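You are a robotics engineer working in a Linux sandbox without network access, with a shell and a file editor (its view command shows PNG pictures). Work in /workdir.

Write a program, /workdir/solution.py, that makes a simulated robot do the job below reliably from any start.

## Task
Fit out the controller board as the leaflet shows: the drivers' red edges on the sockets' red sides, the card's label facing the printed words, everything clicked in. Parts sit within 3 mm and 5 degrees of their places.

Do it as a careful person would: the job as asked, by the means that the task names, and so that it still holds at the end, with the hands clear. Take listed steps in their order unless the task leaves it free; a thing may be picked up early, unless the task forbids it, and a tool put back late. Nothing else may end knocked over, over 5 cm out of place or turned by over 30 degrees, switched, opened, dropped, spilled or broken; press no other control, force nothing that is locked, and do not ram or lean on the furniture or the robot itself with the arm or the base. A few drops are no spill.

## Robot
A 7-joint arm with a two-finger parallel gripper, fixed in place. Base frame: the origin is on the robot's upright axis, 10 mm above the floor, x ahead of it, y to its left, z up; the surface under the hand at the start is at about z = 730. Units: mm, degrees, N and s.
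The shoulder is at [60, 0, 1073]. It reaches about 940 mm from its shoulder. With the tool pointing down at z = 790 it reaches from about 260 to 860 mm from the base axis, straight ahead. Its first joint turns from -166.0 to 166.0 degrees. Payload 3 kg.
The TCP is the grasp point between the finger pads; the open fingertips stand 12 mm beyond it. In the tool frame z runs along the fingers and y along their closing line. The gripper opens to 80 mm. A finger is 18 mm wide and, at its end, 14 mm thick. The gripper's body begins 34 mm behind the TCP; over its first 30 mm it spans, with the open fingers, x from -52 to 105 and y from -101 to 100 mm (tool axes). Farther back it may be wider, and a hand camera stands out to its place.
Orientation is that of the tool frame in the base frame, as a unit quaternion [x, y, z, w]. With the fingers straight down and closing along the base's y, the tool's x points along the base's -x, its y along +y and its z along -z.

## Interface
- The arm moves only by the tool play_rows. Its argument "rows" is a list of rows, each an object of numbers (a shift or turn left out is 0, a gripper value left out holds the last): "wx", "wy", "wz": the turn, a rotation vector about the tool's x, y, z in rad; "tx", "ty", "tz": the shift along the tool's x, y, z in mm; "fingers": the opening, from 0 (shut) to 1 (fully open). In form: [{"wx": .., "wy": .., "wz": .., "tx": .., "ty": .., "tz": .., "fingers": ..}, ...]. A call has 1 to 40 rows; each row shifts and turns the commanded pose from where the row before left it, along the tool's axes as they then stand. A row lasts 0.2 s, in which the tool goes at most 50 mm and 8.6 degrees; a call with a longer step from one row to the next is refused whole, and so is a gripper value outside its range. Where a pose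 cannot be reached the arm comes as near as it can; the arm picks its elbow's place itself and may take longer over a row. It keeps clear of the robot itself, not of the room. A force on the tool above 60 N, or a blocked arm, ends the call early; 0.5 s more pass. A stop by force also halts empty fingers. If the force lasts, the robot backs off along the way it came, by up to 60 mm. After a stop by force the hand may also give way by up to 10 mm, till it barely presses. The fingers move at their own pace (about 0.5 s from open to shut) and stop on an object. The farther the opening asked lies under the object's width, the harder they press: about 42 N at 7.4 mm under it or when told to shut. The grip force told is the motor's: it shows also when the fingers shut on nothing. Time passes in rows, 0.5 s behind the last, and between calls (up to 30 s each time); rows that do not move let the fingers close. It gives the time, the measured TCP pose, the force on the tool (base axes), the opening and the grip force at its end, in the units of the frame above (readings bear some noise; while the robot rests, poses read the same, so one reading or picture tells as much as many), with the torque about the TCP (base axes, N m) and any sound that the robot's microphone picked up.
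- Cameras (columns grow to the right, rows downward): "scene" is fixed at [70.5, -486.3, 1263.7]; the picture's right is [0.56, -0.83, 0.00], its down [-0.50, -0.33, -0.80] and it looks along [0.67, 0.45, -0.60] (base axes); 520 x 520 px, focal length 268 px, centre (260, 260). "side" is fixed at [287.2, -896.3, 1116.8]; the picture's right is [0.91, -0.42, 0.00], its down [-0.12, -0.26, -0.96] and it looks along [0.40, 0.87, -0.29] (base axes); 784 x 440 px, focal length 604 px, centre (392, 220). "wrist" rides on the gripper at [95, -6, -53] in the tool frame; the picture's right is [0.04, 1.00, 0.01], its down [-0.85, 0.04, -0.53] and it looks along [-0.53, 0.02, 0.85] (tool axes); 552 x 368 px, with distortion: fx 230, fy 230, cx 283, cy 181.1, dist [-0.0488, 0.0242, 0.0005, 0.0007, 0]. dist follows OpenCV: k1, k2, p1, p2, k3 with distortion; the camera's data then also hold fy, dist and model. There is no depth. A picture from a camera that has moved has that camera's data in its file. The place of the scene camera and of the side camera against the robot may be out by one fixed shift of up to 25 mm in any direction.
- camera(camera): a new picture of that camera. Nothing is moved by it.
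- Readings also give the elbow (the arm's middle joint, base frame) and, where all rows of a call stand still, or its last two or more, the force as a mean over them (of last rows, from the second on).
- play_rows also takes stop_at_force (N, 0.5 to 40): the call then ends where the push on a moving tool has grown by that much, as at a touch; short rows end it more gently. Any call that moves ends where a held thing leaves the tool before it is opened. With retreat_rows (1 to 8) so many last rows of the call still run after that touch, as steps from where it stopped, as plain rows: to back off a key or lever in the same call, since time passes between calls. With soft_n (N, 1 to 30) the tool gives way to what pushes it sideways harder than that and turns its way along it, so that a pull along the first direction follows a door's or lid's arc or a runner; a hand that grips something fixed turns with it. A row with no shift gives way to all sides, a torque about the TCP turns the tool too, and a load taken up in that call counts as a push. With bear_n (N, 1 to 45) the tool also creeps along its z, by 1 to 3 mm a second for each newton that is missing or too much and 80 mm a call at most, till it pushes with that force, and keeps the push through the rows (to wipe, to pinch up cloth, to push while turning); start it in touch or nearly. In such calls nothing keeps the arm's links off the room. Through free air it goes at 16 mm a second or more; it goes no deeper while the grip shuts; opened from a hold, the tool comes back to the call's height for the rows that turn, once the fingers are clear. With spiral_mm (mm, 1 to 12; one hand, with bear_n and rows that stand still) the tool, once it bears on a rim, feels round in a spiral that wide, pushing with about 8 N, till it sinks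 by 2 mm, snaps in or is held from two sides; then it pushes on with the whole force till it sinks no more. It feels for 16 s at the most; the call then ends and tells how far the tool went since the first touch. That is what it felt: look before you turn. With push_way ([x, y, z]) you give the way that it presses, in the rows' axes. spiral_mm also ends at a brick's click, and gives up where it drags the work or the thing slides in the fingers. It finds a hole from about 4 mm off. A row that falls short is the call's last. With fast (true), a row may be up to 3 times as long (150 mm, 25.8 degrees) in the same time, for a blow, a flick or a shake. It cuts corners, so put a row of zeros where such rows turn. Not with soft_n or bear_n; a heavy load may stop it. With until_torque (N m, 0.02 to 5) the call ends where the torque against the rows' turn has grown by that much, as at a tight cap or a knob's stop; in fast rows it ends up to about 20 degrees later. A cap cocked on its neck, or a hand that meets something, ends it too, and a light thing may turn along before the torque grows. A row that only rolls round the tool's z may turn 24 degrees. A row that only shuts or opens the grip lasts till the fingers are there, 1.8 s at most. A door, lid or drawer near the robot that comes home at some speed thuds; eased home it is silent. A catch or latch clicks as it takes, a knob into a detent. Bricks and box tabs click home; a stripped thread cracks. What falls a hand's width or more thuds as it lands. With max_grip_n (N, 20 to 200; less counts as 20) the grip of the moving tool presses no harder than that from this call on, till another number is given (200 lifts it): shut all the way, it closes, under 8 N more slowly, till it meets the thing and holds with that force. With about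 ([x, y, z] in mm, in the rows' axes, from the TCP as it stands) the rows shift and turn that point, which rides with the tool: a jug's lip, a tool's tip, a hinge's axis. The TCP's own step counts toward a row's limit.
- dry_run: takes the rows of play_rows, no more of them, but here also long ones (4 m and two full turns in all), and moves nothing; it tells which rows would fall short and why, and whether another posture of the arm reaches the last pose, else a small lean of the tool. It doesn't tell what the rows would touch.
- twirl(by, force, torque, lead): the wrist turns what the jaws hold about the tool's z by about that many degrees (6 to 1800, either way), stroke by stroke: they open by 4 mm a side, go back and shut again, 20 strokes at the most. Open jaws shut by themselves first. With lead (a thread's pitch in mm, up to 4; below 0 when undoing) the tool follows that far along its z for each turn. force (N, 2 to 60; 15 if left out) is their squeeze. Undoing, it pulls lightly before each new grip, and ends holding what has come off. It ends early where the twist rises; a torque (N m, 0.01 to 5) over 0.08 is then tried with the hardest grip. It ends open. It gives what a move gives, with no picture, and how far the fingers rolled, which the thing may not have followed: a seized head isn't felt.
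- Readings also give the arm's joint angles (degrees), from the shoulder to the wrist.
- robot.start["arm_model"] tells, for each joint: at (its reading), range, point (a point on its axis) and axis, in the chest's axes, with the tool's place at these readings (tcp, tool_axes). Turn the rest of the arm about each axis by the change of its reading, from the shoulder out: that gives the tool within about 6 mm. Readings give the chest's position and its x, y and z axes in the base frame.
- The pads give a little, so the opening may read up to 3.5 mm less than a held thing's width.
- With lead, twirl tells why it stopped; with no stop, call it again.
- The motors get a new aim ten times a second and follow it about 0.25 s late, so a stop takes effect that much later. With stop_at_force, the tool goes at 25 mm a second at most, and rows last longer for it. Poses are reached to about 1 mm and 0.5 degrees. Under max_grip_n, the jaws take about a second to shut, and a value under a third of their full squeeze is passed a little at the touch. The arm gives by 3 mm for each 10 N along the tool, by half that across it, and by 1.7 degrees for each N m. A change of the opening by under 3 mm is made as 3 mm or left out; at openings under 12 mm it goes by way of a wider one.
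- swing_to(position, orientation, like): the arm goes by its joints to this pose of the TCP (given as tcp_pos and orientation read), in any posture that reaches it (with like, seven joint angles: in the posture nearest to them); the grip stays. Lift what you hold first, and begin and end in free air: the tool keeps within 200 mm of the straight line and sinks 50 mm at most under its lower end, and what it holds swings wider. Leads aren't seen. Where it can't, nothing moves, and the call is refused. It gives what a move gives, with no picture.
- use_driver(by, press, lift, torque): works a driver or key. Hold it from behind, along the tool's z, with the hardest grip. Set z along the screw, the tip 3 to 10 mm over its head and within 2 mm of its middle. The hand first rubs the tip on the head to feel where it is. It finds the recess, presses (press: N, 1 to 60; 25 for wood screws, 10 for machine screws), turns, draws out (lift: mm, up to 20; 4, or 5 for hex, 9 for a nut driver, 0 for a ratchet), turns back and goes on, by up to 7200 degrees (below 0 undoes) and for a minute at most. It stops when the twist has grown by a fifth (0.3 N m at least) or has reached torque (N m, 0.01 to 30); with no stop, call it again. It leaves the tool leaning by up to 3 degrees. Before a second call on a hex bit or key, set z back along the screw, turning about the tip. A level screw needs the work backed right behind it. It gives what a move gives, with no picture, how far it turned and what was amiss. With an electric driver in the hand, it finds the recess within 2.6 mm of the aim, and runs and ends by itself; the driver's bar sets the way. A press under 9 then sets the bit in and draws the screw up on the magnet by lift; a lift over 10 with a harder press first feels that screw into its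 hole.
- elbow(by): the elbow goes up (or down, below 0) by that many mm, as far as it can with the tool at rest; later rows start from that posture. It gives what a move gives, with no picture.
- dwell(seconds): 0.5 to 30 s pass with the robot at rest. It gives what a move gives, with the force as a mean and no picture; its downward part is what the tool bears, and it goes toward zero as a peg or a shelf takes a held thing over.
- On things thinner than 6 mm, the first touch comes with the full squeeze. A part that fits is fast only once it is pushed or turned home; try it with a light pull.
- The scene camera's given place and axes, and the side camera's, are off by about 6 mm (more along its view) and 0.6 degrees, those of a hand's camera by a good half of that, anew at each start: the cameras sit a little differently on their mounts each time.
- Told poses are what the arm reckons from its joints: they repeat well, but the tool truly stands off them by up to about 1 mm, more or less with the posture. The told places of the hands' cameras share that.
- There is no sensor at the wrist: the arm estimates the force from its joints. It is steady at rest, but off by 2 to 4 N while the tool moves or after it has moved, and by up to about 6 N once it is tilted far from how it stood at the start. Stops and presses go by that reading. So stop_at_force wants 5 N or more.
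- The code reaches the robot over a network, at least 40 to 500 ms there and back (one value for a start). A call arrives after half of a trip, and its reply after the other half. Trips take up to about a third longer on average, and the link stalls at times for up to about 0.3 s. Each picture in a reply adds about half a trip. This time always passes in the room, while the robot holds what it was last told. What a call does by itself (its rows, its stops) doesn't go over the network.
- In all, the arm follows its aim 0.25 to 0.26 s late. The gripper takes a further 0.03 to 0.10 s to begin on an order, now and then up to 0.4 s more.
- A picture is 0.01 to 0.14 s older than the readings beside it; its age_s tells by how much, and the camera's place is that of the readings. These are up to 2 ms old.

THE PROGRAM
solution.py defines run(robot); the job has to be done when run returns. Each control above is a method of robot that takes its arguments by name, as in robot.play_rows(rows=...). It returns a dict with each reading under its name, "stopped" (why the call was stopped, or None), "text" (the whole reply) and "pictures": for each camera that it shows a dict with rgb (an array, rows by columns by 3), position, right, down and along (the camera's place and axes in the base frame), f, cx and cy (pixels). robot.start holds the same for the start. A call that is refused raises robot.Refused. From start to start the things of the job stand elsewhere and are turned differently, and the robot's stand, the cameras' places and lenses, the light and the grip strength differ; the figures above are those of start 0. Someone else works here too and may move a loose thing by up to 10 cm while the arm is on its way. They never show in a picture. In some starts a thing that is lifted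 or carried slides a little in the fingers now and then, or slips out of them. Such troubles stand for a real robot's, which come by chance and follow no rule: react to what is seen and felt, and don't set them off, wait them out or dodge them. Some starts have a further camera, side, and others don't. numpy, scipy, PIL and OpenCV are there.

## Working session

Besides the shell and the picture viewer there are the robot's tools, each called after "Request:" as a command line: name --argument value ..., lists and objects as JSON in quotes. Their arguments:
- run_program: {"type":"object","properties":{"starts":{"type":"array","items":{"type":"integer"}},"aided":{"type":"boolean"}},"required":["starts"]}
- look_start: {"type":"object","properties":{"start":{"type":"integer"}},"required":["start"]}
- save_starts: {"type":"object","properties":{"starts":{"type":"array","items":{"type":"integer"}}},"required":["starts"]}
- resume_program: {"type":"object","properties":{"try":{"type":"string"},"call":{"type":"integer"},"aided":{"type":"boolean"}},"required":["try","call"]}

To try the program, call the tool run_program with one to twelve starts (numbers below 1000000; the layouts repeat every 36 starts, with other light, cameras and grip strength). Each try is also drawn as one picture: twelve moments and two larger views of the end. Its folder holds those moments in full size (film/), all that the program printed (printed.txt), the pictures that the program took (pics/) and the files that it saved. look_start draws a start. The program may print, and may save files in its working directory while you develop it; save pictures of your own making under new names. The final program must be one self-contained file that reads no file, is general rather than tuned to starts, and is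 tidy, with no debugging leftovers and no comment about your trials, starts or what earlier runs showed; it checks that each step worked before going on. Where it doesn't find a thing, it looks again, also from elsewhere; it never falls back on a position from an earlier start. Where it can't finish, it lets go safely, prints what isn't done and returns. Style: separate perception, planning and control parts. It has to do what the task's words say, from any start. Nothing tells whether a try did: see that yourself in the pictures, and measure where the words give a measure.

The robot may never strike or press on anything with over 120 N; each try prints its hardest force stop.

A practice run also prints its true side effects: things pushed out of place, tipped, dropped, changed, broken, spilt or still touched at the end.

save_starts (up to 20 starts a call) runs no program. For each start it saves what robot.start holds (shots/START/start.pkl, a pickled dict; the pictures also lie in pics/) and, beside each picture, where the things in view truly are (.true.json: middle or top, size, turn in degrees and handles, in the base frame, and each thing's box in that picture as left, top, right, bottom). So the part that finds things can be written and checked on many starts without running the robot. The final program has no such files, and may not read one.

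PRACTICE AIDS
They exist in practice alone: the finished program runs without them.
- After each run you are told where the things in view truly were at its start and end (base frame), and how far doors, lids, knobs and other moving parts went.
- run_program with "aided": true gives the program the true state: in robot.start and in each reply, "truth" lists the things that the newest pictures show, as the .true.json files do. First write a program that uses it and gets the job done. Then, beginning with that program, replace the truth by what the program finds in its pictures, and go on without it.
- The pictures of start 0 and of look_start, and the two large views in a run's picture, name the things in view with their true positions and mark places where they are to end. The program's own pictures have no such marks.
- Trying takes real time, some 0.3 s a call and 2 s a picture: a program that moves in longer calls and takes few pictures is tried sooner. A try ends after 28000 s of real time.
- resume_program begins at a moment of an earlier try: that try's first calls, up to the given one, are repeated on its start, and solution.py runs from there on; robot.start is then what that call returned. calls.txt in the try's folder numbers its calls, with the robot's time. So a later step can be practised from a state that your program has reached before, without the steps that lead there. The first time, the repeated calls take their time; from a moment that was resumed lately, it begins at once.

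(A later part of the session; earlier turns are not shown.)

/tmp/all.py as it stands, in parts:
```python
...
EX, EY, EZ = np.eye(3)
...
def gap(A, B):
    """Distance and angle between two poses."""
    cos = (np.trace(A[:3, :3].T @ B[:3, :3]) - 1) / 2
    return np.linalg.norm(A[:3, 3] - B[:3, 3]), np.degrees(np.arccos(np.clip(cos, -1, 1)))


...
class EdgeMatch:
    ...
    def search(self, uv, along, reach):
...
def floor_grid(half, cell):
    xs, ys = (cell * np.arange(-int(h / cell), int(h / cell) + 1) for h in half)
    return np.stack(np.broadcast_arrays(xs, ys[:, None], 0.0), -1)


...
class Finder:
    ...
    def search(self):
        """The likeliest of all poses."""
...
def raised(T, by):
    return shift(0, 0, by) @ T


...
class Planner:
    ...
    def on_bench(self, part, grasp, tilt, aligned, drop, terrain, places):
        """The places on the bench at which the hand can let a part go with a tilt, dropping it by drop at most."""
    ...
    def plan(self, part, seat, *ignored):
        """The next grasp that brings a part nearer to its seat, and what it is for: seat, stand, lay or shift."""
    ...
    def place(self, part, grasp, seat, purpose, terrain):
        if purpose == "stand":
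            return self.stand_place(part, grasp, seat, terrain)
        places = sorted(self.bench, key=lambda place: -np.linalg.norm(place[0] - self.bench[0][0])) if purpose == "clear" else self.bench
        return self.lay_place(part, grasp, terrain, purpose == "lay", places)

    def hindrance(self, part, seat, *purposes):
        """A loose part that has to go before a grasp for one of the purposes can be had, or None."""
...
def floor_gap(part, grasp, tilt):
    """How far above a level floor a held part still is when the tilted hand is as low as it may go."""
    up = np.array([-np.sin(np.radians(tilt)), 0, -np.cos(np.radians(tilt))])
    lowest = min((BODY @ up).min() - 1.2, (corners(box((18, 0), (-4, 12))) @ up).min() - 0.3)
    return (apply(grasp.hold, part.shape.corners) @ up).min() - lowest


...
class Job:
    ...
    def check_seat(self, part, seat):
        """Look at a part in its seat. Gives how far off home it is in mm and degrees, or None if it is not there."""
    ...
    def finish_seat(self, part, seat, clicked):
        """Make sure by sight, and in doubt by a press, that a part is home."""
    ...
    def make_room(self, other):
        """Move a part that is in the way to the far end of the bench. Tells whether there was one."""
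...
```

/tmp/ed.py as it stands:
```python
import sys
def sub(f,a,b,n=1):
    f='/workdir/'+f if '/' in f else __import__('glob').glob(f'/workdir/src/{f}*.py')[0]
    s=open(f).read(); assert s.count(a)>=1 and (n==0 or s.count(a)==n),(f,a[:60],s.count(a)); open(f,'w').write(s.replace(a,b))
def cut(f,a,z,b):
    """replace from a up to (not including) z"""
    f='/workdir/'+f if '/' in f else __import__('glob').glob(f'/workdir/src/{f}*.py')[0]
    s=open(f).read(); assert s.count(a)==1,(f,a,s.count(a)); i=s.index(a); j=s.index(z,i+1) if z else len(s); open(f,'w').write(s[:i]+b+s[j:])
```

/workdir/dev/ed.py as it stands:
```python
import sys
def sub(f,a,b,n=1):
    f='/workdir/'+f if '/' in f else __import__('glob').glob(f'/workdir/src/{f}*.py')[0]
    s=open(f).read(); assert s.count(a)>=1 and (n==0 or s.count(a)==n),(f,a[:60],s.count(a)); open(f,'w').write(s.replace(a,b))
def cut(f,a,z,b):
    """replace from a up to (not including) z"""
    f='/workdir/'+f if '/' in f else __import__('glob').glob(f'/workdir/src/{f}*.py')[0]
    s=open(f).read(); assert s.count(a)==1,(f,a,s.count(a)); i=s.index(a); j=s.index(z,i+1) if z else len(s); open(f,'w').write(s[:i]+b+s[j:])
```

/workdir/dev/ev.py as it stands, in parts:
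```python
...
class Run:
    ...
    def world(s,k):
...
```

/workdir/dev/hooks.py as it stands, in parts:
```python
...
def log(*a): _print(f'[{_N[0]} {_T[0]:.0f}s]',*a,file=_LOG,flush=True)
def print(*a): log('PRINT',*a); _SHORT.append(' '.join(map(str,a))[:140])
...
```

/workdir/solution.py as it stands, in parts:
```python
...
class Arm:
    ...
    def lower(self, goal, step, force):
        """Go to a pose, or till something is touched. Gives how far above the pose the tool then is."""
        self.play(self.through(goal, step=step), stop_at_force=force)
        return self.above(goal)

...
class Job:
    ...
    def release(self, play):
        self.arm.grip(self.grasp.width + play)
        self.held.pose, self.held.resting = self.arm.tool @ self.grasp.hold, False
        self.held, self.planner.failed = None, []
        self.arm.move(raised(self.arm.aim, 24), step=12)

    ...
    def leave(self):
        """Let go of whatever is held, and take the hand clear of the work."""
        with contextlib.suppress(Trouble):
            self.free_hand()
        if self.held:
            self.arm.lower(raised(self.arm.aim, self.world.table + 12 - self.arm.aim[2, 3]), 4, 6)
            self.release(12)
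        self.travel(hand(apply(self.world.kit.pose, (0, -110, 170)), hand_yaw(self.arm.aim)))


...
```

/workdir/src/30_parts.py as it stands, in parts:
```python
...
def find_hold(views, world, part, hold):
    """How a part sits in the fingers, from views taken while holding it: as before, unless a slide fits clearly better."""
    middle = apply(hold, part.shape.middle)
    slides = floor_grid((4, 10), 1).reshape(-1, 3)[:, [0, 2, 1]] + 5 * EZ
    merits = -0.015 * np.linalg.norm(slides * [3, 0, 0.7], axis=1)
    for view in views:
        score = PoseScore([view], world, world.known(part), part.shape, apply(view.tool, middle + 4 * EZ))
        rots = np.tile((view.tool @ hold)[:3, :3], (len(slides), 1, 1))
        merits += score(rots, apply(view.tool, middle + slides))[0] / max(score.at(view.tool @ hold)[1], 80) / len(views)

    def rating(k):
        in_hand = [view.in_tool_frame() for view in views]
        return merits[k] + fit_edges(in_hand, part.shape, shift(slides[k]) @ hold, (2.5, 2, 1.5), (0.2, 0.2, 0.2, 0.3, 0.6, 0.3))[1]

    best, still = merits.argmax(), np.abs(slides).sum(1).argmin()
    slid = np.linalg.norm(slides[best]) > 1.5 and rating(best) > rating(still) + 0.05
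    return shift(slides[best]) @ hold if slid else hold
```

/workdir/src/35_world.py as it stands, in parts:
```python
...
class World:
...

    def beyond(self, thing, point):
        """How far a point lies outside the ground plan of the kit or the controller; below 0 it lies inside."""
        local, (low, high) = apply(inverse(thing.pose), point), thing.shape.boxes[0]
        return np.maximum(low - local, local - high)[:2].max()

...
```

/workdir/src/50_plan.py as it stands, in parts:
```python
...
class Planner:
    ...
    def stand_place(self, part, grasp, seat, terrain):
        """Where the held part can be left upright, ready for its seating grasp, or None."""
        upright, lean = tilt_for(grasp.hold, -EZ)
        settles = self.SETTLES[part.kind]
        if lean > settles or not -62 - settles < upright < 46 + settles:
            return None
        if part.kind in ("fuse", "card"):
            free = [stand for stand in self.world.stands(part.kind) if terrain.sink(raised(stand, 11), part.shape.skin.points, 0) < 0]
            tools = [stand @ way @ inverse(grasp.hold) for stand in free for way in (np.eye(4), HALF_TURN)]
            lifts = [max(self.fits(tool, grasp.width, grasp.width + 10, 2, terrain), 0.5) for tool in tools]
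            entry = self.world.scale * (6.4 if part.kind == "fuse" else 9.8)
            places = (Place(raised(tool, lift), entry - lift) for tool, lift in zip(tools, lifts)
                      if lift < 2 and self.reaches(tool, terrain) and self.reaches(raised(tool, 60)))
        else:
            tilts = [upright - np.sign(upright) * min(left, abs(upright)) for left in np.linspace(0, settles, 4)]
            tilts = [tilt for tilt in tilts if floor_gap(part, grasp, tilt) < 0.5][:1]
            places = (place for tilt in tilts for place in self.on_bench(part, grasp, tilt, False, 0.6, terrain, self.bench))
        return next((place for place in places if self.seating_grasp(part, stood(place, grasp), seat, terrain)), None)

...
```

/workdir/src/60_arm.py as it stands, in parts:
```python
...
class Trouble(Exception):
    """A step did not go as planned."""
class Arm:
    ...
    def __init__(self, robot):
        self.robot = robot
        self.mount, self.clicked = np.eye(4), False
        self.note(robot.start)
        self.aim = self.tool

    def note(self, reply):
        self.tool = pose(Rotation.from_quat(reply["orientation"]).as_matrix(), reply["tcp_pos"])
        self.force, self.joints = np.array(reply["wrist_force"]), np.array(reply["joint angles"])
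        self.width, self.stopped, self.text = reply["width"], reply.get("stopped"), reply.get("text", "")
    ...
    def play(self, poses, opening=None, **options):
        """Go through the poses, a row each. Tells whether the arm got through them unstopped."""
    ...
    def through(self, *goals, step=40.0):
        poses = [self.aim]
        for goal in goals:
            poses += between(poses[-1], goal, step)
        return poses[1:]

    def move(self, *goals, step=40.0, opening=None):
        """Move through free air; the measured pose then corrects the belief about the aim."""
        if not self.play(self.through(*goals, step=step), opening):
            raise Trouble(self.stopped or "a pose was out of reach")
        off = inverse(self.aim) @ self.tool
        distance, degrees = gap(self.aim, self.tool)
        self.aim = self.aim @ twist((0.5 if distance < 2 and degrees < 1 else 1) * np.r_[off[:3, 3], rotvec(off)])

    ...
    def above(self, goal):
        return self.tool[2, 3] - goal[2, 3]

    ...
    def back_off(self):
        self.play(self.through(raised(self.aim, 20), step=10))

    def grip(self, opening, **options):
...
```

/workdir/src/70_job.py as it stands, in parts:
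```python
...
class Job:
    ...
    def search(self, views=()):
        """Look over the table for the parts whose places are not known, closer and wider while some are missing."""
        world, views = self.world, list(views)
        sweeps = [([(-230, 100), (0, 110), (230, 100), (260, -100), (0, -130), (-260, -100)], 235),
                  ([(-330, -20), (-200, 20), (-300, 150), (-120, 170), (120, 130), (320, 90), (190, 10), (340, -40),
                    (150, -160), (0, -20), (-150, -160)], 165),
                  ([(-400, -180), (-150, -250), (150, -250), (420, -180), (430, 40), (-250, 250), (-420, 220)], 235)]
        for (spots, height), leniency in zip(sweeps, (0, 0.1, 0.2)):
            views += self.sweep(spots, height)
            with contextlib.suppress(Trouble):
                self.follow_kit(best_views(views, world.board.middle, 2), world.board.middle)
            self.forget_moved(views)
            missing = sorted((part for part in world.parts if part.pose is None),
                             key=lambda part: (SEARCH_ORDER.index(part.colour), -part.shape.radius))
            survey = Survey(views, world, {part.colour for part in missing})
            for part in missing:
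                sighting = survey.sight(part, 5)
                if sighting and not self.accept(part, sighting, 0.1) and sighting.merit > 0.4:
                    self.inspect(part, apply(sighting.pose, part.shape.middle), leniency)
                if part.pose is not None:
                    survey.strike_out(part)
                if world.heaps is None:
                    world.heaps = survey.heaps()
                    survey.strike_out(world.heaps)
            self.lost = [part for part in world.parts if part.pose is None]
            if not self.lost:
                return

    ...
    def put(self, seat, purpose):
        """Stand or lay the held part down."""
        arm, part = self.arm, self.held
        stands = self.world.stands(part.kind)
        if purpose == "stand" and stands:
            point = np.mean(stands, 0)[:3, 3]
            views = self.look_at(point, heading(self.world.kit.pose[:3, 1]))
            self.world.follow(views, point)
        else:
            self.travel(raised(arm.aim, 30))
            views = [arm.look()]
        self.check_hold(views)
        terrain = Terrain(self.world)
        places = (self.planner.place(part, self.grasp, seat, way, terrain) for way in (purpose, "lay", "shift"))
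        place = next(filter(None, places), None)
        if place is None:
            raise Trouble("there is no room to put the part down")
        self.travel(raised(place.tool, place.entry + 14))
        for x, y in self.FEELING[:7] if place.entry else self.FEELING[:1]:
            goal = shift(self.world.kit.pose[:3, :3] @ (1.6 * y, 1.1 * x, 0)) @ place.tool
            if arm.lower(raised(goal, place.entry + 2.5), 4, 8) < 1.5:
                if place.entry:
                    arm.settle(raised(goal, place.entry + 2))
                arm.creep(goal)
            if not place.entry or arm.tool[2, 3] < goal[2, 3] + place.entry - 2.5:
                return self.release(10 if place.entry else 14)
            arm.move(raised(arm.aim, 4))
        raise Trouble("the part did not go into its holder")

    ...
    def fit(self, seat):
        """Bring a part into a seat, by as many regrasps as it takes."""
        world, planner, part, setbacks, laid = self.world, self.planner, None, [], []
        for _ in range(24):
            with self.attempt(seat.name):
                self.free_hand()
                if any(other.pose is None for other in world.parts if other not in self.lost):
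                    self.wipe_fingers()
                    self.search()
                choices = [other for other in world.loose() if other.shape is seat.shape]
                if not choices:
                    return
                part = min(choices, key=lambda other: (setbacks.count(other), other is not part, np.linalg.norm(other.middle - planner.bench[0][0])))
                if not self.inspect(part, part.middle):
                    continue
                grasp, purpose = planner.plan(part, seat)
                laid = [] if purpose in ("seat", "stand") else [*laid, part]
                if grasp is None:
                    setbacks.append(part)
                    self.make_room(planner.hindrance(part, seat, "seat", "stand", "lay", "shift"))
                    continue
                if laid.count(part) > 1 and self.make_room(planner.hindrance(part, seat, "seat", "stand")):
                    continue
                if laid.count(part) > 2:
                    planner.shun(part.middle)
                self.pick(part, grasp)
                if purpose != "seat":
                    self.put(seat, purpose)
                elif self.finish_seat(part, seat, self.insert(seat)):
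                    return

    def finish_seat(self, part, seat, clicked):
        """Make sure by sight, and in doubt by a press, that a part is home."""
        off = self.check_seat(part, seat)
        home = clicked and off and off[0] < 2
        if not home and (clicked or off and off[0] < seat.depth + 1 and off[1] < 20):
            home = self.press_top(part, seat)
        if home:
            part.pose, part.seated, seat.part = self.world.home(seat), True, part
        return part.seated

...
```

```bash
cd /workdir; cat src/00_head.py src/10_drawings.py
```

```text
"""Fit out the printer controller board: five drivers, two fuses, the card, two plugs, the fan.

The file has five parts: geometry, the kit's drawings, perception, planning and control.
Lengths are mm, angles degrees; poses are 4 x 4 matrices in the base frame unless named otherwise.
"""
import collections
import contextlib
import copy
import functools
import itertools
import re

import cv2
import numpy as np
from scipy import ndimage
from scipy.spatial import ConvexHull, cKDTree
from scipy.spatial.transform import Rotation

# ======================================================================================
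# Geometry
# ======================================================================================

EX, EY, EZ = np.eye(3)


def unit(v):
    v = np.asarray(v, float)
    return v / np.maximum(np.linalg.norm(v, axis=-1, keepdims=True), 1e-12)


def pose(rot=None, at=(0, 0, 0)):
    T = np.eye(4)
    if rot is not None:
        T[:3, :3] = rot
    T[:3, 3] = at
    return T


def shift(*at):
    return pose(at=at if len(at) == 3 else at[0])


def turn(axis, degrees):
    return pose(cv2.Rodrigues(unit(axis) * np.radians(degrees))[0])


HALF_TURN = turn(EZ, 180)


def twist(step):
    """The pose of a small step: three shifts and a rotation vector (rad)."""
    return pose(cv2.Rodrigues(np.array(step[3:6], float))[0], step[:3])


def inverse(T):
    return pose(T[:3, :3].T, -T[:3, :3].T @ T[:3, 3])


def apply(T, points):
    return np.asarray(points, float) @ T[:3, :3].T + T[:3, 3]


def rotvec(rot):
    return Rotation.from_matrix(rot[:3, :3]).as_rotvec()


def gap(A, B):
    """Distance and angle between two poses."""
    cos = (np.trace(A[:3, :3].T @ B[:3, :3]) - 1) / 2
    return np.linalg.norm(A[:3, 3] - B[:3, 3]), np.degrees(np.arccos(np.clip(cos, -1, 1)))


def angle(a, b):
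    return np.degrees(np.arccos(np.clip(unit(a) @ unit(b), -1, 1)))


def heading(v):
    return np.degrees(np.arctan2(v[1], v[0]))


def wrap(degrees):
    return (degrees + 180) % 360 - 180


def box(size, z, x=0.0, y=0.0):
    """An axis-parallel box as [low corner, high corner], from its footprint and its z range."""
    return np.array([[x - size[0] / 2, y - size[1] / 2, z[0]], [x + size[0] / 2, y + size[1] / 2, z[1]]], float)


def corners(b):
    return np.asarray(b)[..., list(itertools.product((0, 1), repeat=3)), [0, 1, 2]]


def blocked(origins, ways, boxes, shrink=0.08):
    """Which rays run into one of the boxes."""
    origins, ways = np.moveaxis(np.float32(origins), -1, 0), np.moveaxis(np.float32(ways), -1, 0)
    slopes = 1 / np.where(np.abs(ways) < 1e-9, np.float32(1e-9), ways)
    hit = np.zeros(np.broadcast_shapes(origins.shape[1:], ways.shape[1:]), bool)
    for low, high in np.float32(boxes) + np.float32([[shrink], [-shrink]]):
        enter, leave = 0, np.inf
        for k in range(3):
            a, b = (low[k] - origins[k]) * slopes[k], (high[k] - origins[k]) * slopes[k]
            enter, leave = np.maximum(enter, np.minimum(a, b)), np.minimum(leave, np.maximum(a, b))
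        hit |= leave > enter
    return hit


def hidden(points, eye, things, shrink=0.08):
    """Which points are hidden from an eye by things, each given as its pose and its boxes."""
    hit = np.zeros(len(points), bool)
    for T, boxes in things:
        local, seer = (apply(np.linalg.inv(T), p) for p in (points, eye))
        hit |= blocked(local, seer - local, boxes, shrink)
    return hit


def box_distance(points, boxes):
    """Signed distance of each point to the nearest of the boxes."""
    boxes = np.asarray(boxes)
    d = np.abs(points[..., None, :] - boxes.mean(1)) - (boxes[:, 1] - boxes[:, 0]) / 2
    return (np.linalg.norm(np.maximum(d, 0), axis=-1) + np.minimum(d.max(-1), 0)).min(-1)


def loop(points):
    points = np.asarray(points, float)
    return list(zip(points, np.roll(points, -1, 0)))


def rim(size, z, x=0.0, y=0.0):
    return loop([(x + a * size[0] / 2, y + b * size[1] / 2, z) for a, b in ((-1, -1), (1, -1), (1, 1), (-1, 1))])


def circle(radius, z, x=0.0, y=0.0, sides=12):
    a = np.arange(sides) * 2 * np.pi / sides
    radius = radius / np.cos(np.pi / sides)
    return loop(np.c_[x + radius * np.cos(a), y + radius * np.sin(a), np.full(sides, z)])


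def box_lines(b):
    return [(p, q) for p, q in itertools.combinations(corners(b), 2) if np.sum(p != q) == 1]



# ======================================================================================
# The kit's drawings, at nominal size; the true scale is measured.
# Kit frame: origin on the wood under the controller's middle, y away from the printed words.
# Part frames: z up and axes as the kit's when the part is seated.
# ======================================================================================

COLOURS = {
    "wood": (205, 163, 115), "table": (150, 150, 150), "mat": (55, 105, 72), "pcb": (22, 85, 42),
    "grey": (95, 95, 100), "black": (35, 35, 37), "steel": (170, 170, 170), "white": (215, 215, 210),
    "red": (185, 38, 42), "orange": (225, 110, 30), "yellow": (215, 170, 35), "gold": (190, 150, 65),
    "blue": (25, 85, 175), "navy": (25, 42, 100), "teal": (35, 150, 145), "label": (190, 190, 190),
}

USUAL_SCALE = 0.965
DRIVER_SOCKETS = [(x, 24) for x in (-48, -24, 0, 24, 48)]
FUSE_STANDS = [(150, -41, 7.9), (205, -41, 7.9)]
CARD_STAND = (262, -41, 0)


def draw_kit():
    """Blocks (material, box) and further lines of the wooden board with its holders."""
    blocks = [("wood", box((598, 219), (-9, 0), 0, 24))]
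    blocks += [("grey", box((214, 130), (0, 4.9)))]
    blocks += [("grey", box((9.5, 23.8), (0, 7.7), x, y))
               for x, y in ((-250, -41), (-200, -41), (-150, -41), (-225, 14), (-165, 14))]
    blocks += [("grey", box((7.9, 39.8), (0, 9.7), x, 84)) for x in (-250, -150)]
    holders = [((24, 10), (16.8, 2.2), z, x, y) for x, y, z in FUSE_STANDS]
    holders += [((32, 10), (26.2, 3.1), 9.8, *CARD_STAND[:2]),
                ((21.3, 14.3), (16.5, 9.5), 4.8, 160, 17), ((36.3, 14.3), (31.5, 9.5), 4.8, 230, 17)]
    blocks += [("grey", box(size, (0, z), x, y)) for size, _, z, x, y in holders]
    return blocks, [line for _, slot, z, x, y in holders for line in rim(slot, z, x, y)]


def draw_controller():
    blocks = [("pcb", box((179.8, 99.8), (4.9, 9.4))),
              ("black", box((13.8, 13.8), (9.4, 11), -18, -6)), ("black", box((7.6, 7.6), (9.4, 11), 22, -6))]
    lines = []
    for x, y in DRIVER_SOCKETS:
        for side, material in ((-1, "red"), (1, "black")):
            blocks.append((material, box((9.9, 24.2), (9.4, 18), x + side * 4.95, y)))
            lines += rim((2.7, 20.6), 18, x + side * 6.35, y)
        blocks.append((None, box((6, 6), (9.4, 18), x, 43)))
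    for material, size, slot, z, x in (("black", (24, 11), (16.1, 2.2), 18.4, -68),
                                       ("black", (24, 11), (16.1, 2.2), 18.4, -36),
                                       ("steel", (30.2, 8.3), (26.1, 4.2), 22.5, 0),
                                       ("orange", (19.2, 12.3), (14.2, 7.3), 18.4, 32),
                                       ("orange", (34.2, 12.3), (29.2, 7.3), 18.4, 66)):
        blocks.append((material, box(size, (9.4, z), x, -28)))
        lines += rim(slot, z, x, -28)
    for side in (-1, 1):
        blocks += [(None, box((11, 11), (9.4, 39.5), side * 74, 24)), (None, box((5, 5), (39.5, 47), side * 74, 24)),
                   (None, box((2, 116), (4.9, 14), side * 99))]
    return blocks, lines


def draw_driver():
    blocks = [("white", box((15.2, 20.3), (0, 1.6))), ("blue", box((9, 14), (1.6, 14.5))),
              ("red", box((2.2, 20.4), (0, 1.7), -6.6)), ("black", box((7, 7), (-1, 0)))]
    for x, material in ((-6.35, "red"), (6.35, "black")):
        blocks += [(material, box((2.5, 20.3), (-2.5, 0), x)), ("gold", box((0.7, 18.4), (-8.5, -2.5), x))]
    return blocks, []


def draw_fuse(colour):
    blocks = [(colour, box((17.8, 4.2), (0, 10.3))), (colour, box((19, 5), (10.3, 12.3)))]
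    return blocks + [("steel", box((5.2, 0.8), (-6.4, 0), x)) for x in (-4.6, 4.6)], []


def draw_card():
    return [("navy", box((24, 2.1), (0, 32))), ("label", box((20, 0.1), (13.6, 30), 0, -1.1)),
            ("gold", box((19, 0.1), (0.5, 7), 0, 1.1))], []


def draw_plug(ways):
    blocks = [("orange", box((7.5 * ways, 12.6), (0, 13.8))), ("orange", box((7.5 * ways - 1, 6.9), (-8, 0)))]
    for x in 7.5 * (np.arange(ways) - (ways - 1) / 2):
        blocks += [("grey", box((4.4, 0.1), (2.9, 7.9), x, y)) for y in (-6.35, 6.35)]
        blocks += [("steel", box((4, 4), (13.8, 13.9), x))]
    return blocks, []


def draw_fan():
    blocks = [("black", box((40, 40), (0, 10))), ("steel", box((14, 14), (10, 10.1))), ("teal", box((112, 44), (-4, 0)))]
    blocks += [("teal", box((6.5, 41 - 6 * i), (-4, 0), side * (59.25 + 6.5 * i))) for side in (-1, 1) for i in range(4)]
    half = np.array([(82, -10), (82, 10), (56, 22), (-56, 22)])
    lines = [line for z in (-4, 0) for line in loop([(x, y, z) for x, y in (*half, *-half)])]
    return blocks, lines + box_lines(blocks[0][1]) + circle(3, 0, -74) + circle(3, 0, 74) + circle(7.8, 10.1, sides=24)


LEAFLET_SLOPE = 62
LEAFLET_PICTURES = [(-152, 195, 85, 40), (-50, 195, 85, 45), (50, 198, 100, 80), (150, 198, 100, 80),
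                    (-150, 65, 100, 90), (-48, 65, 85, 60), (52, 78, 85, 52), (151, 70, 88, 52)]


def draw_leaflet():
    """The leaflet on its stand as a flight of steps; the origin is the middle of its front foot."""
    slope = np.tan(np.radians(LEAFLET_SLOPE))
    return [(None, np.array([[-215, z / slope - 4, z], [215, 200, z + 15]])) for z in range(0, 270, 15)], rim((420, 193), 0, 0, 96)


def face_grid(b, step, with_rims):
    """Points, normals and areas on the six faces of a box."""
    counts = np.maximum(np.ceil((b[1] - b[0]) / step), 1).astype(int)
    cell = (b[1] - b[0]) / counts
    ticks = [b[0, k] + cell[k] * (np.arange(n + 1) if with_rims else np.arange(n) + 0.5) for k, n in enumerate(counts)]
    for k, side in itertools.product(range(3), range(2)):
        points = np.stack(np.meshgrid(*[[b[side, k]] if j == k else ticks[j] for j in range(3)]), -1).reshape(-1, 3)
        yield points, np.eye(3)[k] * (2 * side - 1), cell.prod() / cell[k]


def box_points(boxes, step):
    return np.unique(np.vstack([points for b in boxes for points, _, _ in face_grid(b, step, True)]).round(3), axis=0)


def sphere_points(count):
    z, a = 1 - (2 * np.arange(count) + 1) / count, np.arange(count) * np.pi * (3 - np.sqrt(5))
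    return np.c_[np.sqrt(1 - z * z) * np.cos(a), np.sqrt(1 - z * z) * np.sin(a), z]


class Skin:
    """Small patches that cover a shape, each with its material and the sides from which it shows."""
    SIDES = sphere_points(400)

    def __init__(self, shape, step):
        patches = [(*point, *normal * area, k) for k, b in enumerate(shape.boxes)
                   for points, normal, area in face_grid(b, step, False) for point in points if area > 0.15 * step]
        patches = np.array(patches)
        points, normals = patches[:, :3], unit(patches[:, 3:6])
        shows = ~blocked(points + 0.02 * normals, self.SIDES[:, None], shape.boxes, 0.0)
        keep = (shows & (self.SIDES @ normals.T > 0.2)).mean(0) > 0.03
        self.points, self.areas = np.float32(points[keep]), np.float32(patches[keep, 3:6])
        self.shows = (shows | (self.SIDES @ normals.T < 0))[:, keep]
        self.materials = sorted(set(shape.materials))
        self.material = np.array([self.materials.index(shape.materials[int(k)]) for k in patches[keep, 6]])


class Shape:
    """A drawing at its true scale, as boxes and as points on its edges."""

    def __init__(self, drawing, scale, edge_step=1.0, block_edges=True):
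        blocks, lines = drawing
        self.materials = [material for material, _ in blocks]
        self.boxes = np.array([b for _, b in blocks]) * scale
        self.corners = np.vstack([corners(b) for b in self.boxes])
        self.middle = (self.corners.min(0) + self.corners.max(0)) / 2
        self.radius = np.linalg.norm(self.corners - self.middle, axis=1).max()
        if block_edges:
            lines = lines + [line for material, b in blocks if material not in (None, "gold") for line in box_lines(b)]
        edges = []
        for a, b in lines:
            length = np.linalg.norm(b - a)
            count = max(1, int((length - 1.5) / edge_step)) if length > 0.9 else 0
            edges += [(*scale * (a + (b - a) * (i + 1) / (count + 1)), *unit(b - a)) for i in range(count)]
        edges = np.unique(np.round(edges, 3).reshape(-1, 6), axis=0)
        self.edge_points, self.edge_ways = edges[:, :3], edges[:, 3:]

    def skin(self):
        return Skin(self, max(2.0, self.radius / 14))

    def rests(self):
        """Outward normals of the faces on which the shape can lie."""
        solid = self.boxes[np.ptp(self.boxes, axis=1).min(1) > 0.2]
        hull, faces = ConvexHull(corners(solid).reshape(-1, 3)).equations, []
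        centre = np.average(self.boxes.mean(1), 0, np.prod(self.boxes[:, 1] - self.boxes[:, 0], 1))
        for plane in hull:
            foot = centre - plane[:3] * (plane[:3] @ centre + plane[3])
            if (hull[:, :3] @ foot + hull[:, 3]).max() < 0.15 and all(angle(plane[:3], face) > 1 for face in faces):
                faces.append(plane[:3])
        return faces


class Thing:
    def __init__(self, shape, at=None):
        self.shape, self.pose = shape, at

    @property
    def middle(self):
        return apply(self.pose, self.shape.middle)

    def boxes_near(self, point, radius):
        local = apply(inverse(self.pose), point)
        boxes = self.shape.boxes
        return boxes[np.linalg.norm(local - np.clip(local, boxes[:, 0], boxes[:, 1]), axis=1) < radius]


class Part(Thing):
    """A loose part, with the ways round in which it fits. Its pose is None while it is held or has not been found."""

    def __init__(self, kind, colour, shape):
        super().__init__(shape)
        self.kind, self.colour = kind, colour
        self.ways = (np.eye(4), HALF_TURN) if kind in ("fuse", "plug", "fan") else (np.eye(4),)
        self.resting = self.seated = False


class Seat:
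    """A place on the controller for parts of one shape; they enter it depth mm above home."""

    def __init__(self, name, shape, home, depth):
        self.name, self.shape, self.home, self.depth = name, shape, home, depth
        self.part = None


def list_kit(scale):
    """The parts and their seats in the leaflet's order."""
    driver = Shape(draw_driver(), scale)
    rows = [(f"driver {i + 1}", "driver", "blue", driver, (*at, 20.5), 6) for i, at in enumerate(DRIVER_SOCKETS)]
    rows += [("the red fuse", "fuse", "red", Shape(draw_fuse("red"), scale), (-68, -28, 18.4), 6.4),
             ("the yellow fuse", "fuse", "yellow", Shape(draw_fuse("yellow"), scale), (-36, -28, 18.4), 6.4),
             ("the card", "card", "navy", Shape(draw_card(), scale), (0, -28, 9.5), 13),
             ("the two-way plug", "plug", "orange", Shape(draw_plug(2), scale), (32, -28, 18.4), 8),
             ("the four-way plug", "plug", "orange", Shape(draw_plug(4), scale), (66, -28, 18.4), 8),
             ("the fan", "fan", "teal", Shape(draw_fan(), scale, 2.5, block_edges=False), (0, 24, 43.5), 7.5)]
    return ([Part(kind, colour, shape) for _, kind, colour, shape, _, _ in rows],
            [Seat(name, shape, shift(scale * np.array(at)), scale * depth) for name, _, _, shape, at, depth in rows])
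```

```bash
cd /workdir; grep -n "def floor_grid" -A6 src/20_views.py; ls; ls dev; ls -d */ | head; ls runs 2>/dev/null | tail -5
```

```text
227:def floor_grid(half, cell):
228-    xs, ys = (cell * np.arange(-int(h / cell), int(h / cell) + 1) for h in half)
229-    return np.stack(np.broadcast_arrays(xs, ys[:, None], 0.0), -1)
230-
231-
232-def kit_from_above(half, cell):
233-    grid = floor_grid(half, cell)[..., :2]
dev
log.txt
pics
runs
shots
solution.py
src
start0
base0.py
base1.py
board.pkl
collect.py
e1.py
e2.py
e3.py
ed.py
ev.py
exp2.py
exp_cal.py
exp_mech.py
exp_swing.py
fit_board.py
fit_parts.py
fit_parts2.py
geo.py
holds.py
hooks.py
hue.py
ins.py
jumps.py
lc
lg
lib.py
mc.py
mkworlds.py
mont.py
py
t1.py
t2.py
t_fit.py
t_hold.py
t_ik.py
t_plan.py
t_route.py
t_slide.py
t_survey.py
tl.py
truths.py
views.pkl
why.py
world0.pkl
world10.pkl
world12.pkl
world13.pkl
world16.pkl
world19.pkl
world2.pkl
world33.pkl
world34.pkl
world8.pkl
world9.pkl
dev/
pics/
runs/
shots/
src/
start0/
033_start30
033_start31
033_start32
033_start33
033_start34
```

```bash
cd /workdir; cat dev/lg; cat dev/py; cat dev/ins.py | head -30
```

```text
#!/bin/bash
# usage: lg RUN [from] [to]
sed -e 's/play_rows \["stopped in row \([0-9]*\): the force on the tool changed.*line,[^]]*\]/touch r\1/' -e 's/"stopped in row [0-9]*: the force on the tool changed.*line,[^]]*\]/touch]/' -e 's/TRUE off/T/' -e 's/  */ /g' /workdir/runs/$1/log.txt | cut -c1-${W:-170} | sed -n "${2:-1},${3:-\$}p"
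#!/bin/bash
PYTHONPATH=$PYTHONPATH:/workdir/dev OMP_NUM_THREADS=1 OPENBLAS_NUM_THREADS=1 exec python "$@"
import re,sys,glob
for f in sorted(glob.glob(f'/workdir/runs/{sys.argv[1]}/log.txt')):
    out=[];kind="cal";cur=None
    for l in open(f):
        m=re.search(r'hold (\w+)',l)
        if m: kind=m[1][0]+(m[1][-1] if m[1][-1] in '24' else 'u' if m[1][1]=='u' else ''); cur=None
        m=re.search(r'press ([\d.]+) (\w+) h ([-\d.]+) F \[\s*(\S+)\s+(\S+)\s+([-\d.]+)',l)
        if m:
            if cur is None: cur=[kind+':']; out.append(cur)
            if m[1] in('4.5','5') and m[2]=='False': continue
            cur.append(('TOP' if m[1]=='48' else '')+f"{m[3]}/{float(m[6]):.0f}"+('*' if m[2]=='True' else ''))
    print(f.split('/')[-2],' '.join(c[0]+','.join(c[1:]) for c in out))
```

```bash
cd /workdir; echo "angles of check_seat offs > 10:"; grep -h "     off " runs/03[03]_*/log.txt | awk '{print $NF}' | sort -n | tail -8 | tr '\n' ' '; echo; grep -h "     off " runs/03[03]_*/log.txt | wc -l
python - <<'E'
import re,glob
vals=[]
for f in sorted(glob.glob('/workdir/runs/03[03]_*/log.txt')):
    st=None;row=[]
    for l in open(f):
        m=re.search(r'plan (\w+) ev \d+ (\w+)',l)
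        if m: st=(m[1],m[2]); held=False
        if ' hold ' in l: held=True; row.append('|') if st and st[1]=='stand' and st[0][:2] in('fu','ca') else None
        m=re.search(r'creep ([-\d.]+)',l)
        if m and held and st[1]=='stand' and st[0][:2] in('fu','ca'): row.append(st[0][0]+m[1])
    print(f.split('/')[-2][4:],' '.join(row))
E
```

```text
angles of check_seat offs > 10:
3.4 3.5 3.5 3.8 3.9 4.1 4.1 4.2 
245
start1 
start12 | f6.4 f6.7 f0.5 | f-0.4
start16 | f0.7 | f0.8
start17 | f4.8 f5.5 f0.9 | f1.3
start18 | f0.0 | f0.3 | c11.3 c11.3 c10.5 c11.3 c11.2 c11.1 c1.2
start19 | f0.1 | f0.6 | f-0.2 | f-0.0 | f0.2 | f0.1 | f-0.3
start20 | f0.1 | f0.8
start21 | f0.9 | f0.6
start22 | f4.3 f4.3 f3.9 f4.3 f-0.1 | f4.3 f4.4 f4.2 f4.2 f-0.4
start23 | f0.4 | f0.6
start3 | f5.2 f-0.3 | f-0.3
start9 | f-0.1 | f4.1 f4.4 f-0.1
start12 | f0.3 | f4.6 f5.4 f0.6
start24 | f0.4 | f-0.1
start25 | f0.1 | f0.1
start26 | f0.6 | f-0.2
start27 
start28 | f5.7 f5.8 f5.7 f5.5 f5.8 f2.9 | f5.6 f5.7 f0.2 | f6.3 f6.5 f0.2
start29 | f5.1 f-0.5 | f-0.0
start30 | f1.0 | f6.0 f7.4 f5.6 f7.4 f6.9 f7.7 f4.3
start31 | f0.5 | f0.4 | c0.1 | c0.1
start32 | f-0.5 | f-0.3 | c0.2
start33 | f-0.2 | f4.9 f3.8 f-0.4
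start34 | f-0.0 | f0.0 | f0.3
```

```bash
cd /workdir/dev; cat > /tmp/e.py <<'E'
from ed import *
sub('30','slides = floor_grid((4, 10), 1).reshape(-1, 3)[:, [0, 2, 1]] + 5 * EZ','slides = floor_grid((4, 8), 1).reshape(-1, 3)[:, [0, 2, 1]] + 8 * EZ')
sub('50','''            tilts = [tilt for tilt in tilts if floor_gap(part, grasp, tilt) < 0.5][:1]
            places = (place for tilt in tilts for place in self.on_bench(part, grasp, tilt, False, 0.6, terrain, self.bench))
''','''            drops = [max(floor_gap(part, grasp, tilt), 0.5) + 0.1 for tilt in tilts]
            places = self.on_bench(part, grasp, tilts[np.argmin(drops)], False, min(*drops, 3), terrain, self.bench)
''')
sub('60','''                self.aim = self.tool
                return False
''','''                self.aim = self.tool
                if "left the tool" in self.text:
                    raise Trouble("the part slipped out")
                return False
''')
sub('60','''        self.play(self.through(raised(self.aim, 20), step=10))
''','''        with contextlib.suppress(Trouble):
            self.move(raised(self.aim, 20), step=10)
''')
sub('70','for x, y in self.FEELING[:7] if place.entry else self.FEELING[:1]:','for x, y in self.FEELING if place.entry else self.FEELING[:1]:')
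sub('70','if not place.entry or arm.tool[2, 3] < goal[2, 3] + place.entry - 2.5:','if not place.entry or arm.above(goal) < 2.2:')
sub('70','''                grasp, purpose = planner.plan(part, seat)
                laid = [] if purpose in ("seat", "stand") else [*laid, part]
''','''                if world.in_seat(part, seat) and self.finish_seat(part, seat, False):
                    return
                grasp, purpose = planner.plan(part, seat)
                moves = [] if purpose == "seat" else [*moves, (part, purpose == "stand")]
''')
sub('70','''                if laid.count(part) > 1 and self.make_room(planner.hindrance(part, seat, "seat", "stand")):
                    continue
                if laid.count(part) > 2:
''','''                lays, stands = moves.count((part, False)), moves.count((part, True))
                if purpose != "stand" and lays > 1 and self.make_room(planner.hindrance(part, seat, "seat", "stand")):
                    continue
                if max(lays, stands) > 2:
''')
sub('70','world, planner, part, setbacks, laid =','world, planner, part, setbacks, moves =')
sub('70','''        off = self.check_seat(part, seat)
        home = clicked and off and off[0] < 2
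        if not home and (clicked or off and off[0] < seat.depth + 1 and off[1] < 20):
''','''        off = self.check_seat(part, seat)
        if off and off[1] > 90:
            raise Trouble("the part sits the wrong way round")
        home = clicked and off and off[0] < 2
        if not home and (clicked or off and self.world.in_seat(part, seat)):
''')
sub('35','''    def beyond(self''','''    def in_seat(self, part, seat):
        """Whether a part stands in or on a seat the right way round, home or not."""
        return any(np.less(gap(part.pose @ way, self.home(seat)), (seat.depth + 1, 20)).all() for way in part.ways)

    def beyond(self''')
E
PYTHONPATH=. python /tmp/e.py; cd ..; grep -h "left the tool" runs/033_*/log.txt | head -3; grep -n "left the tool" -B3 -A3 src/60_arm.py
```

```text
[391 626s]     play_rows ['stopped in row 11: the held thing left the tool; the commanded pose is now the measured one'] F [0.9, 1.2, 4.2] w 0.0 q [ 29  21   5 132 -35  42 -36]
[391 626s] PRINT driver 5: stopped in row 11: the held thing left the tool; the commanded pose is now the measured one; trying again.
[488 780s]     play_rows ['stopped in row 15: the held thing left the tool; the commanded pose is now the measured one'] F [-1.0, 0.6, 2.5] w 0.0 q [  0  22  18 136 -17  23 -95]
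36-            self.aim = poses[first:first + 40][-1]
37-            if self.stopped or "out of reach" in self.text and np.greater(gap(self.aim, self.tool), 2).any():
38-                self.aim = self.tool
39:                if "left the tool" in self.text:
40-                    raise Trouble("the part slipped out")
41-                return False
42-        return True
```

```bash
cd /workdir/dev; cat > /tmp/e.py <<'E'
from ed import *
sub('70','''        if self.held:
            self.arm.lower(raised(self.arm.aim, self.world.table + 12 - self.arm.aim[2, 3]), 4, 6)
            self.release(12)
''','''        if self.held:
            with contextlib.suppress(Trouble):
                self.arm.lower(raised(self.arm.aim, self.world.table + 12 - self.arm.aim[2, 3]), 4, 6)
                self.release(12)
''')
E
PYTHONPATH=. python /tmp/e.py; cd ..; rm -f log.txt; cat src/*.py dev/hooks.py > solution.py; python -c "import ast;ast.parse(open('solution.py').read())"; cd dev; cat mc.py; timeout 500 ./py mc.py 5 033_start27 2>&1 | tail -15
```

```text
from ev import *
import collections
def tilt(T): return np.degrees(np.arctan2(-T[2,0],-T[2,2]))
rng=np.random.default_rng(int(sys.argv[1])); C=collections.Counter()
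for name in sys.argv[2:]:
    r=Run(name); kin=Kinematics(r.d['start']); ks=[i for i,e in enumerate(r.events) if e['what']=='plan']
    if not ks: continue
    w=r.world(ks[0]); P=Planner(kin,w); hub=hand(apply(w.kit.pose,(0,-110,170)),heading(w.kit.pose[:3,1])); q=kin.posture(hub)
    for part in w.parts:
        if part.pose is None or part.kind=='card': continue
        T0=part.pose; loc=apply(inverse(w.kit.pose),part.middle); on=w.beyond(w.kit,part.middle)<0
        if loc[1]<90 and np.hypot(*part.middle[:2])<800: continue
        for _ in range(2):
            for _ in range(50):
                m=apply(T0,part.shape.middle); d=np.r_[rng.normal(0,20,2),0]
                part.pose=shift(m+d)@turn(EZ,rng.uniform(0,360))@shift(-m)@T0
                b=w.beyond(w.kit,part.middle)
                if (b<-5 if on else b>15) and Terrain(w,part).sink(part.pose,part.shape.skin.points,2)<1: break
            else: part.pose=T0; continue
            seat=[s for s in w.seats if s.shape is part.shape][0]; t=time.time()
            g,why=P.plan(part,seat); vp=[p for p in itertools.islice(P.viewpoints(part.middle,heading(w.kit.pose[:3,1])),8)]
            ok=[p for p in vp if all(P.route(q,hub,T) for T in p)]
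            rt=g and ok and bool(P.route(kin.posture(ok[0][1]),ok[0][1],raised(g.tool,27)))
            back=g and bool(P.route(kin.posture(raised(g.tool,16)),raised(g.tool,16),hub,apply(g.hold,part.shape.corners)))
            C[why,g and g.skew]+=1
            if not g or g.skew or not ok or not rt or not back or g.bite<0.1:
                print(name,part.kind,apply(inverse(w.kit.pose),part.middle).astype(int),'r%.0f'%np.hypot(*part.middle[:2]),'L',apply(inverse(w.leaflet.pose),part.middle)[:2].astype(int),why,g and 'skew %d tilt %.0f m %.2f bite %.2f'%(g.skew,tilt(g.tool),g.merit,g.bite),'views',len(vp),len(ok),'route',rt,back,'%.1fs'%(time.time()-t),flush=True)
        part.pose=T0
print(C)
Counter({('lay', 0): 4})
```

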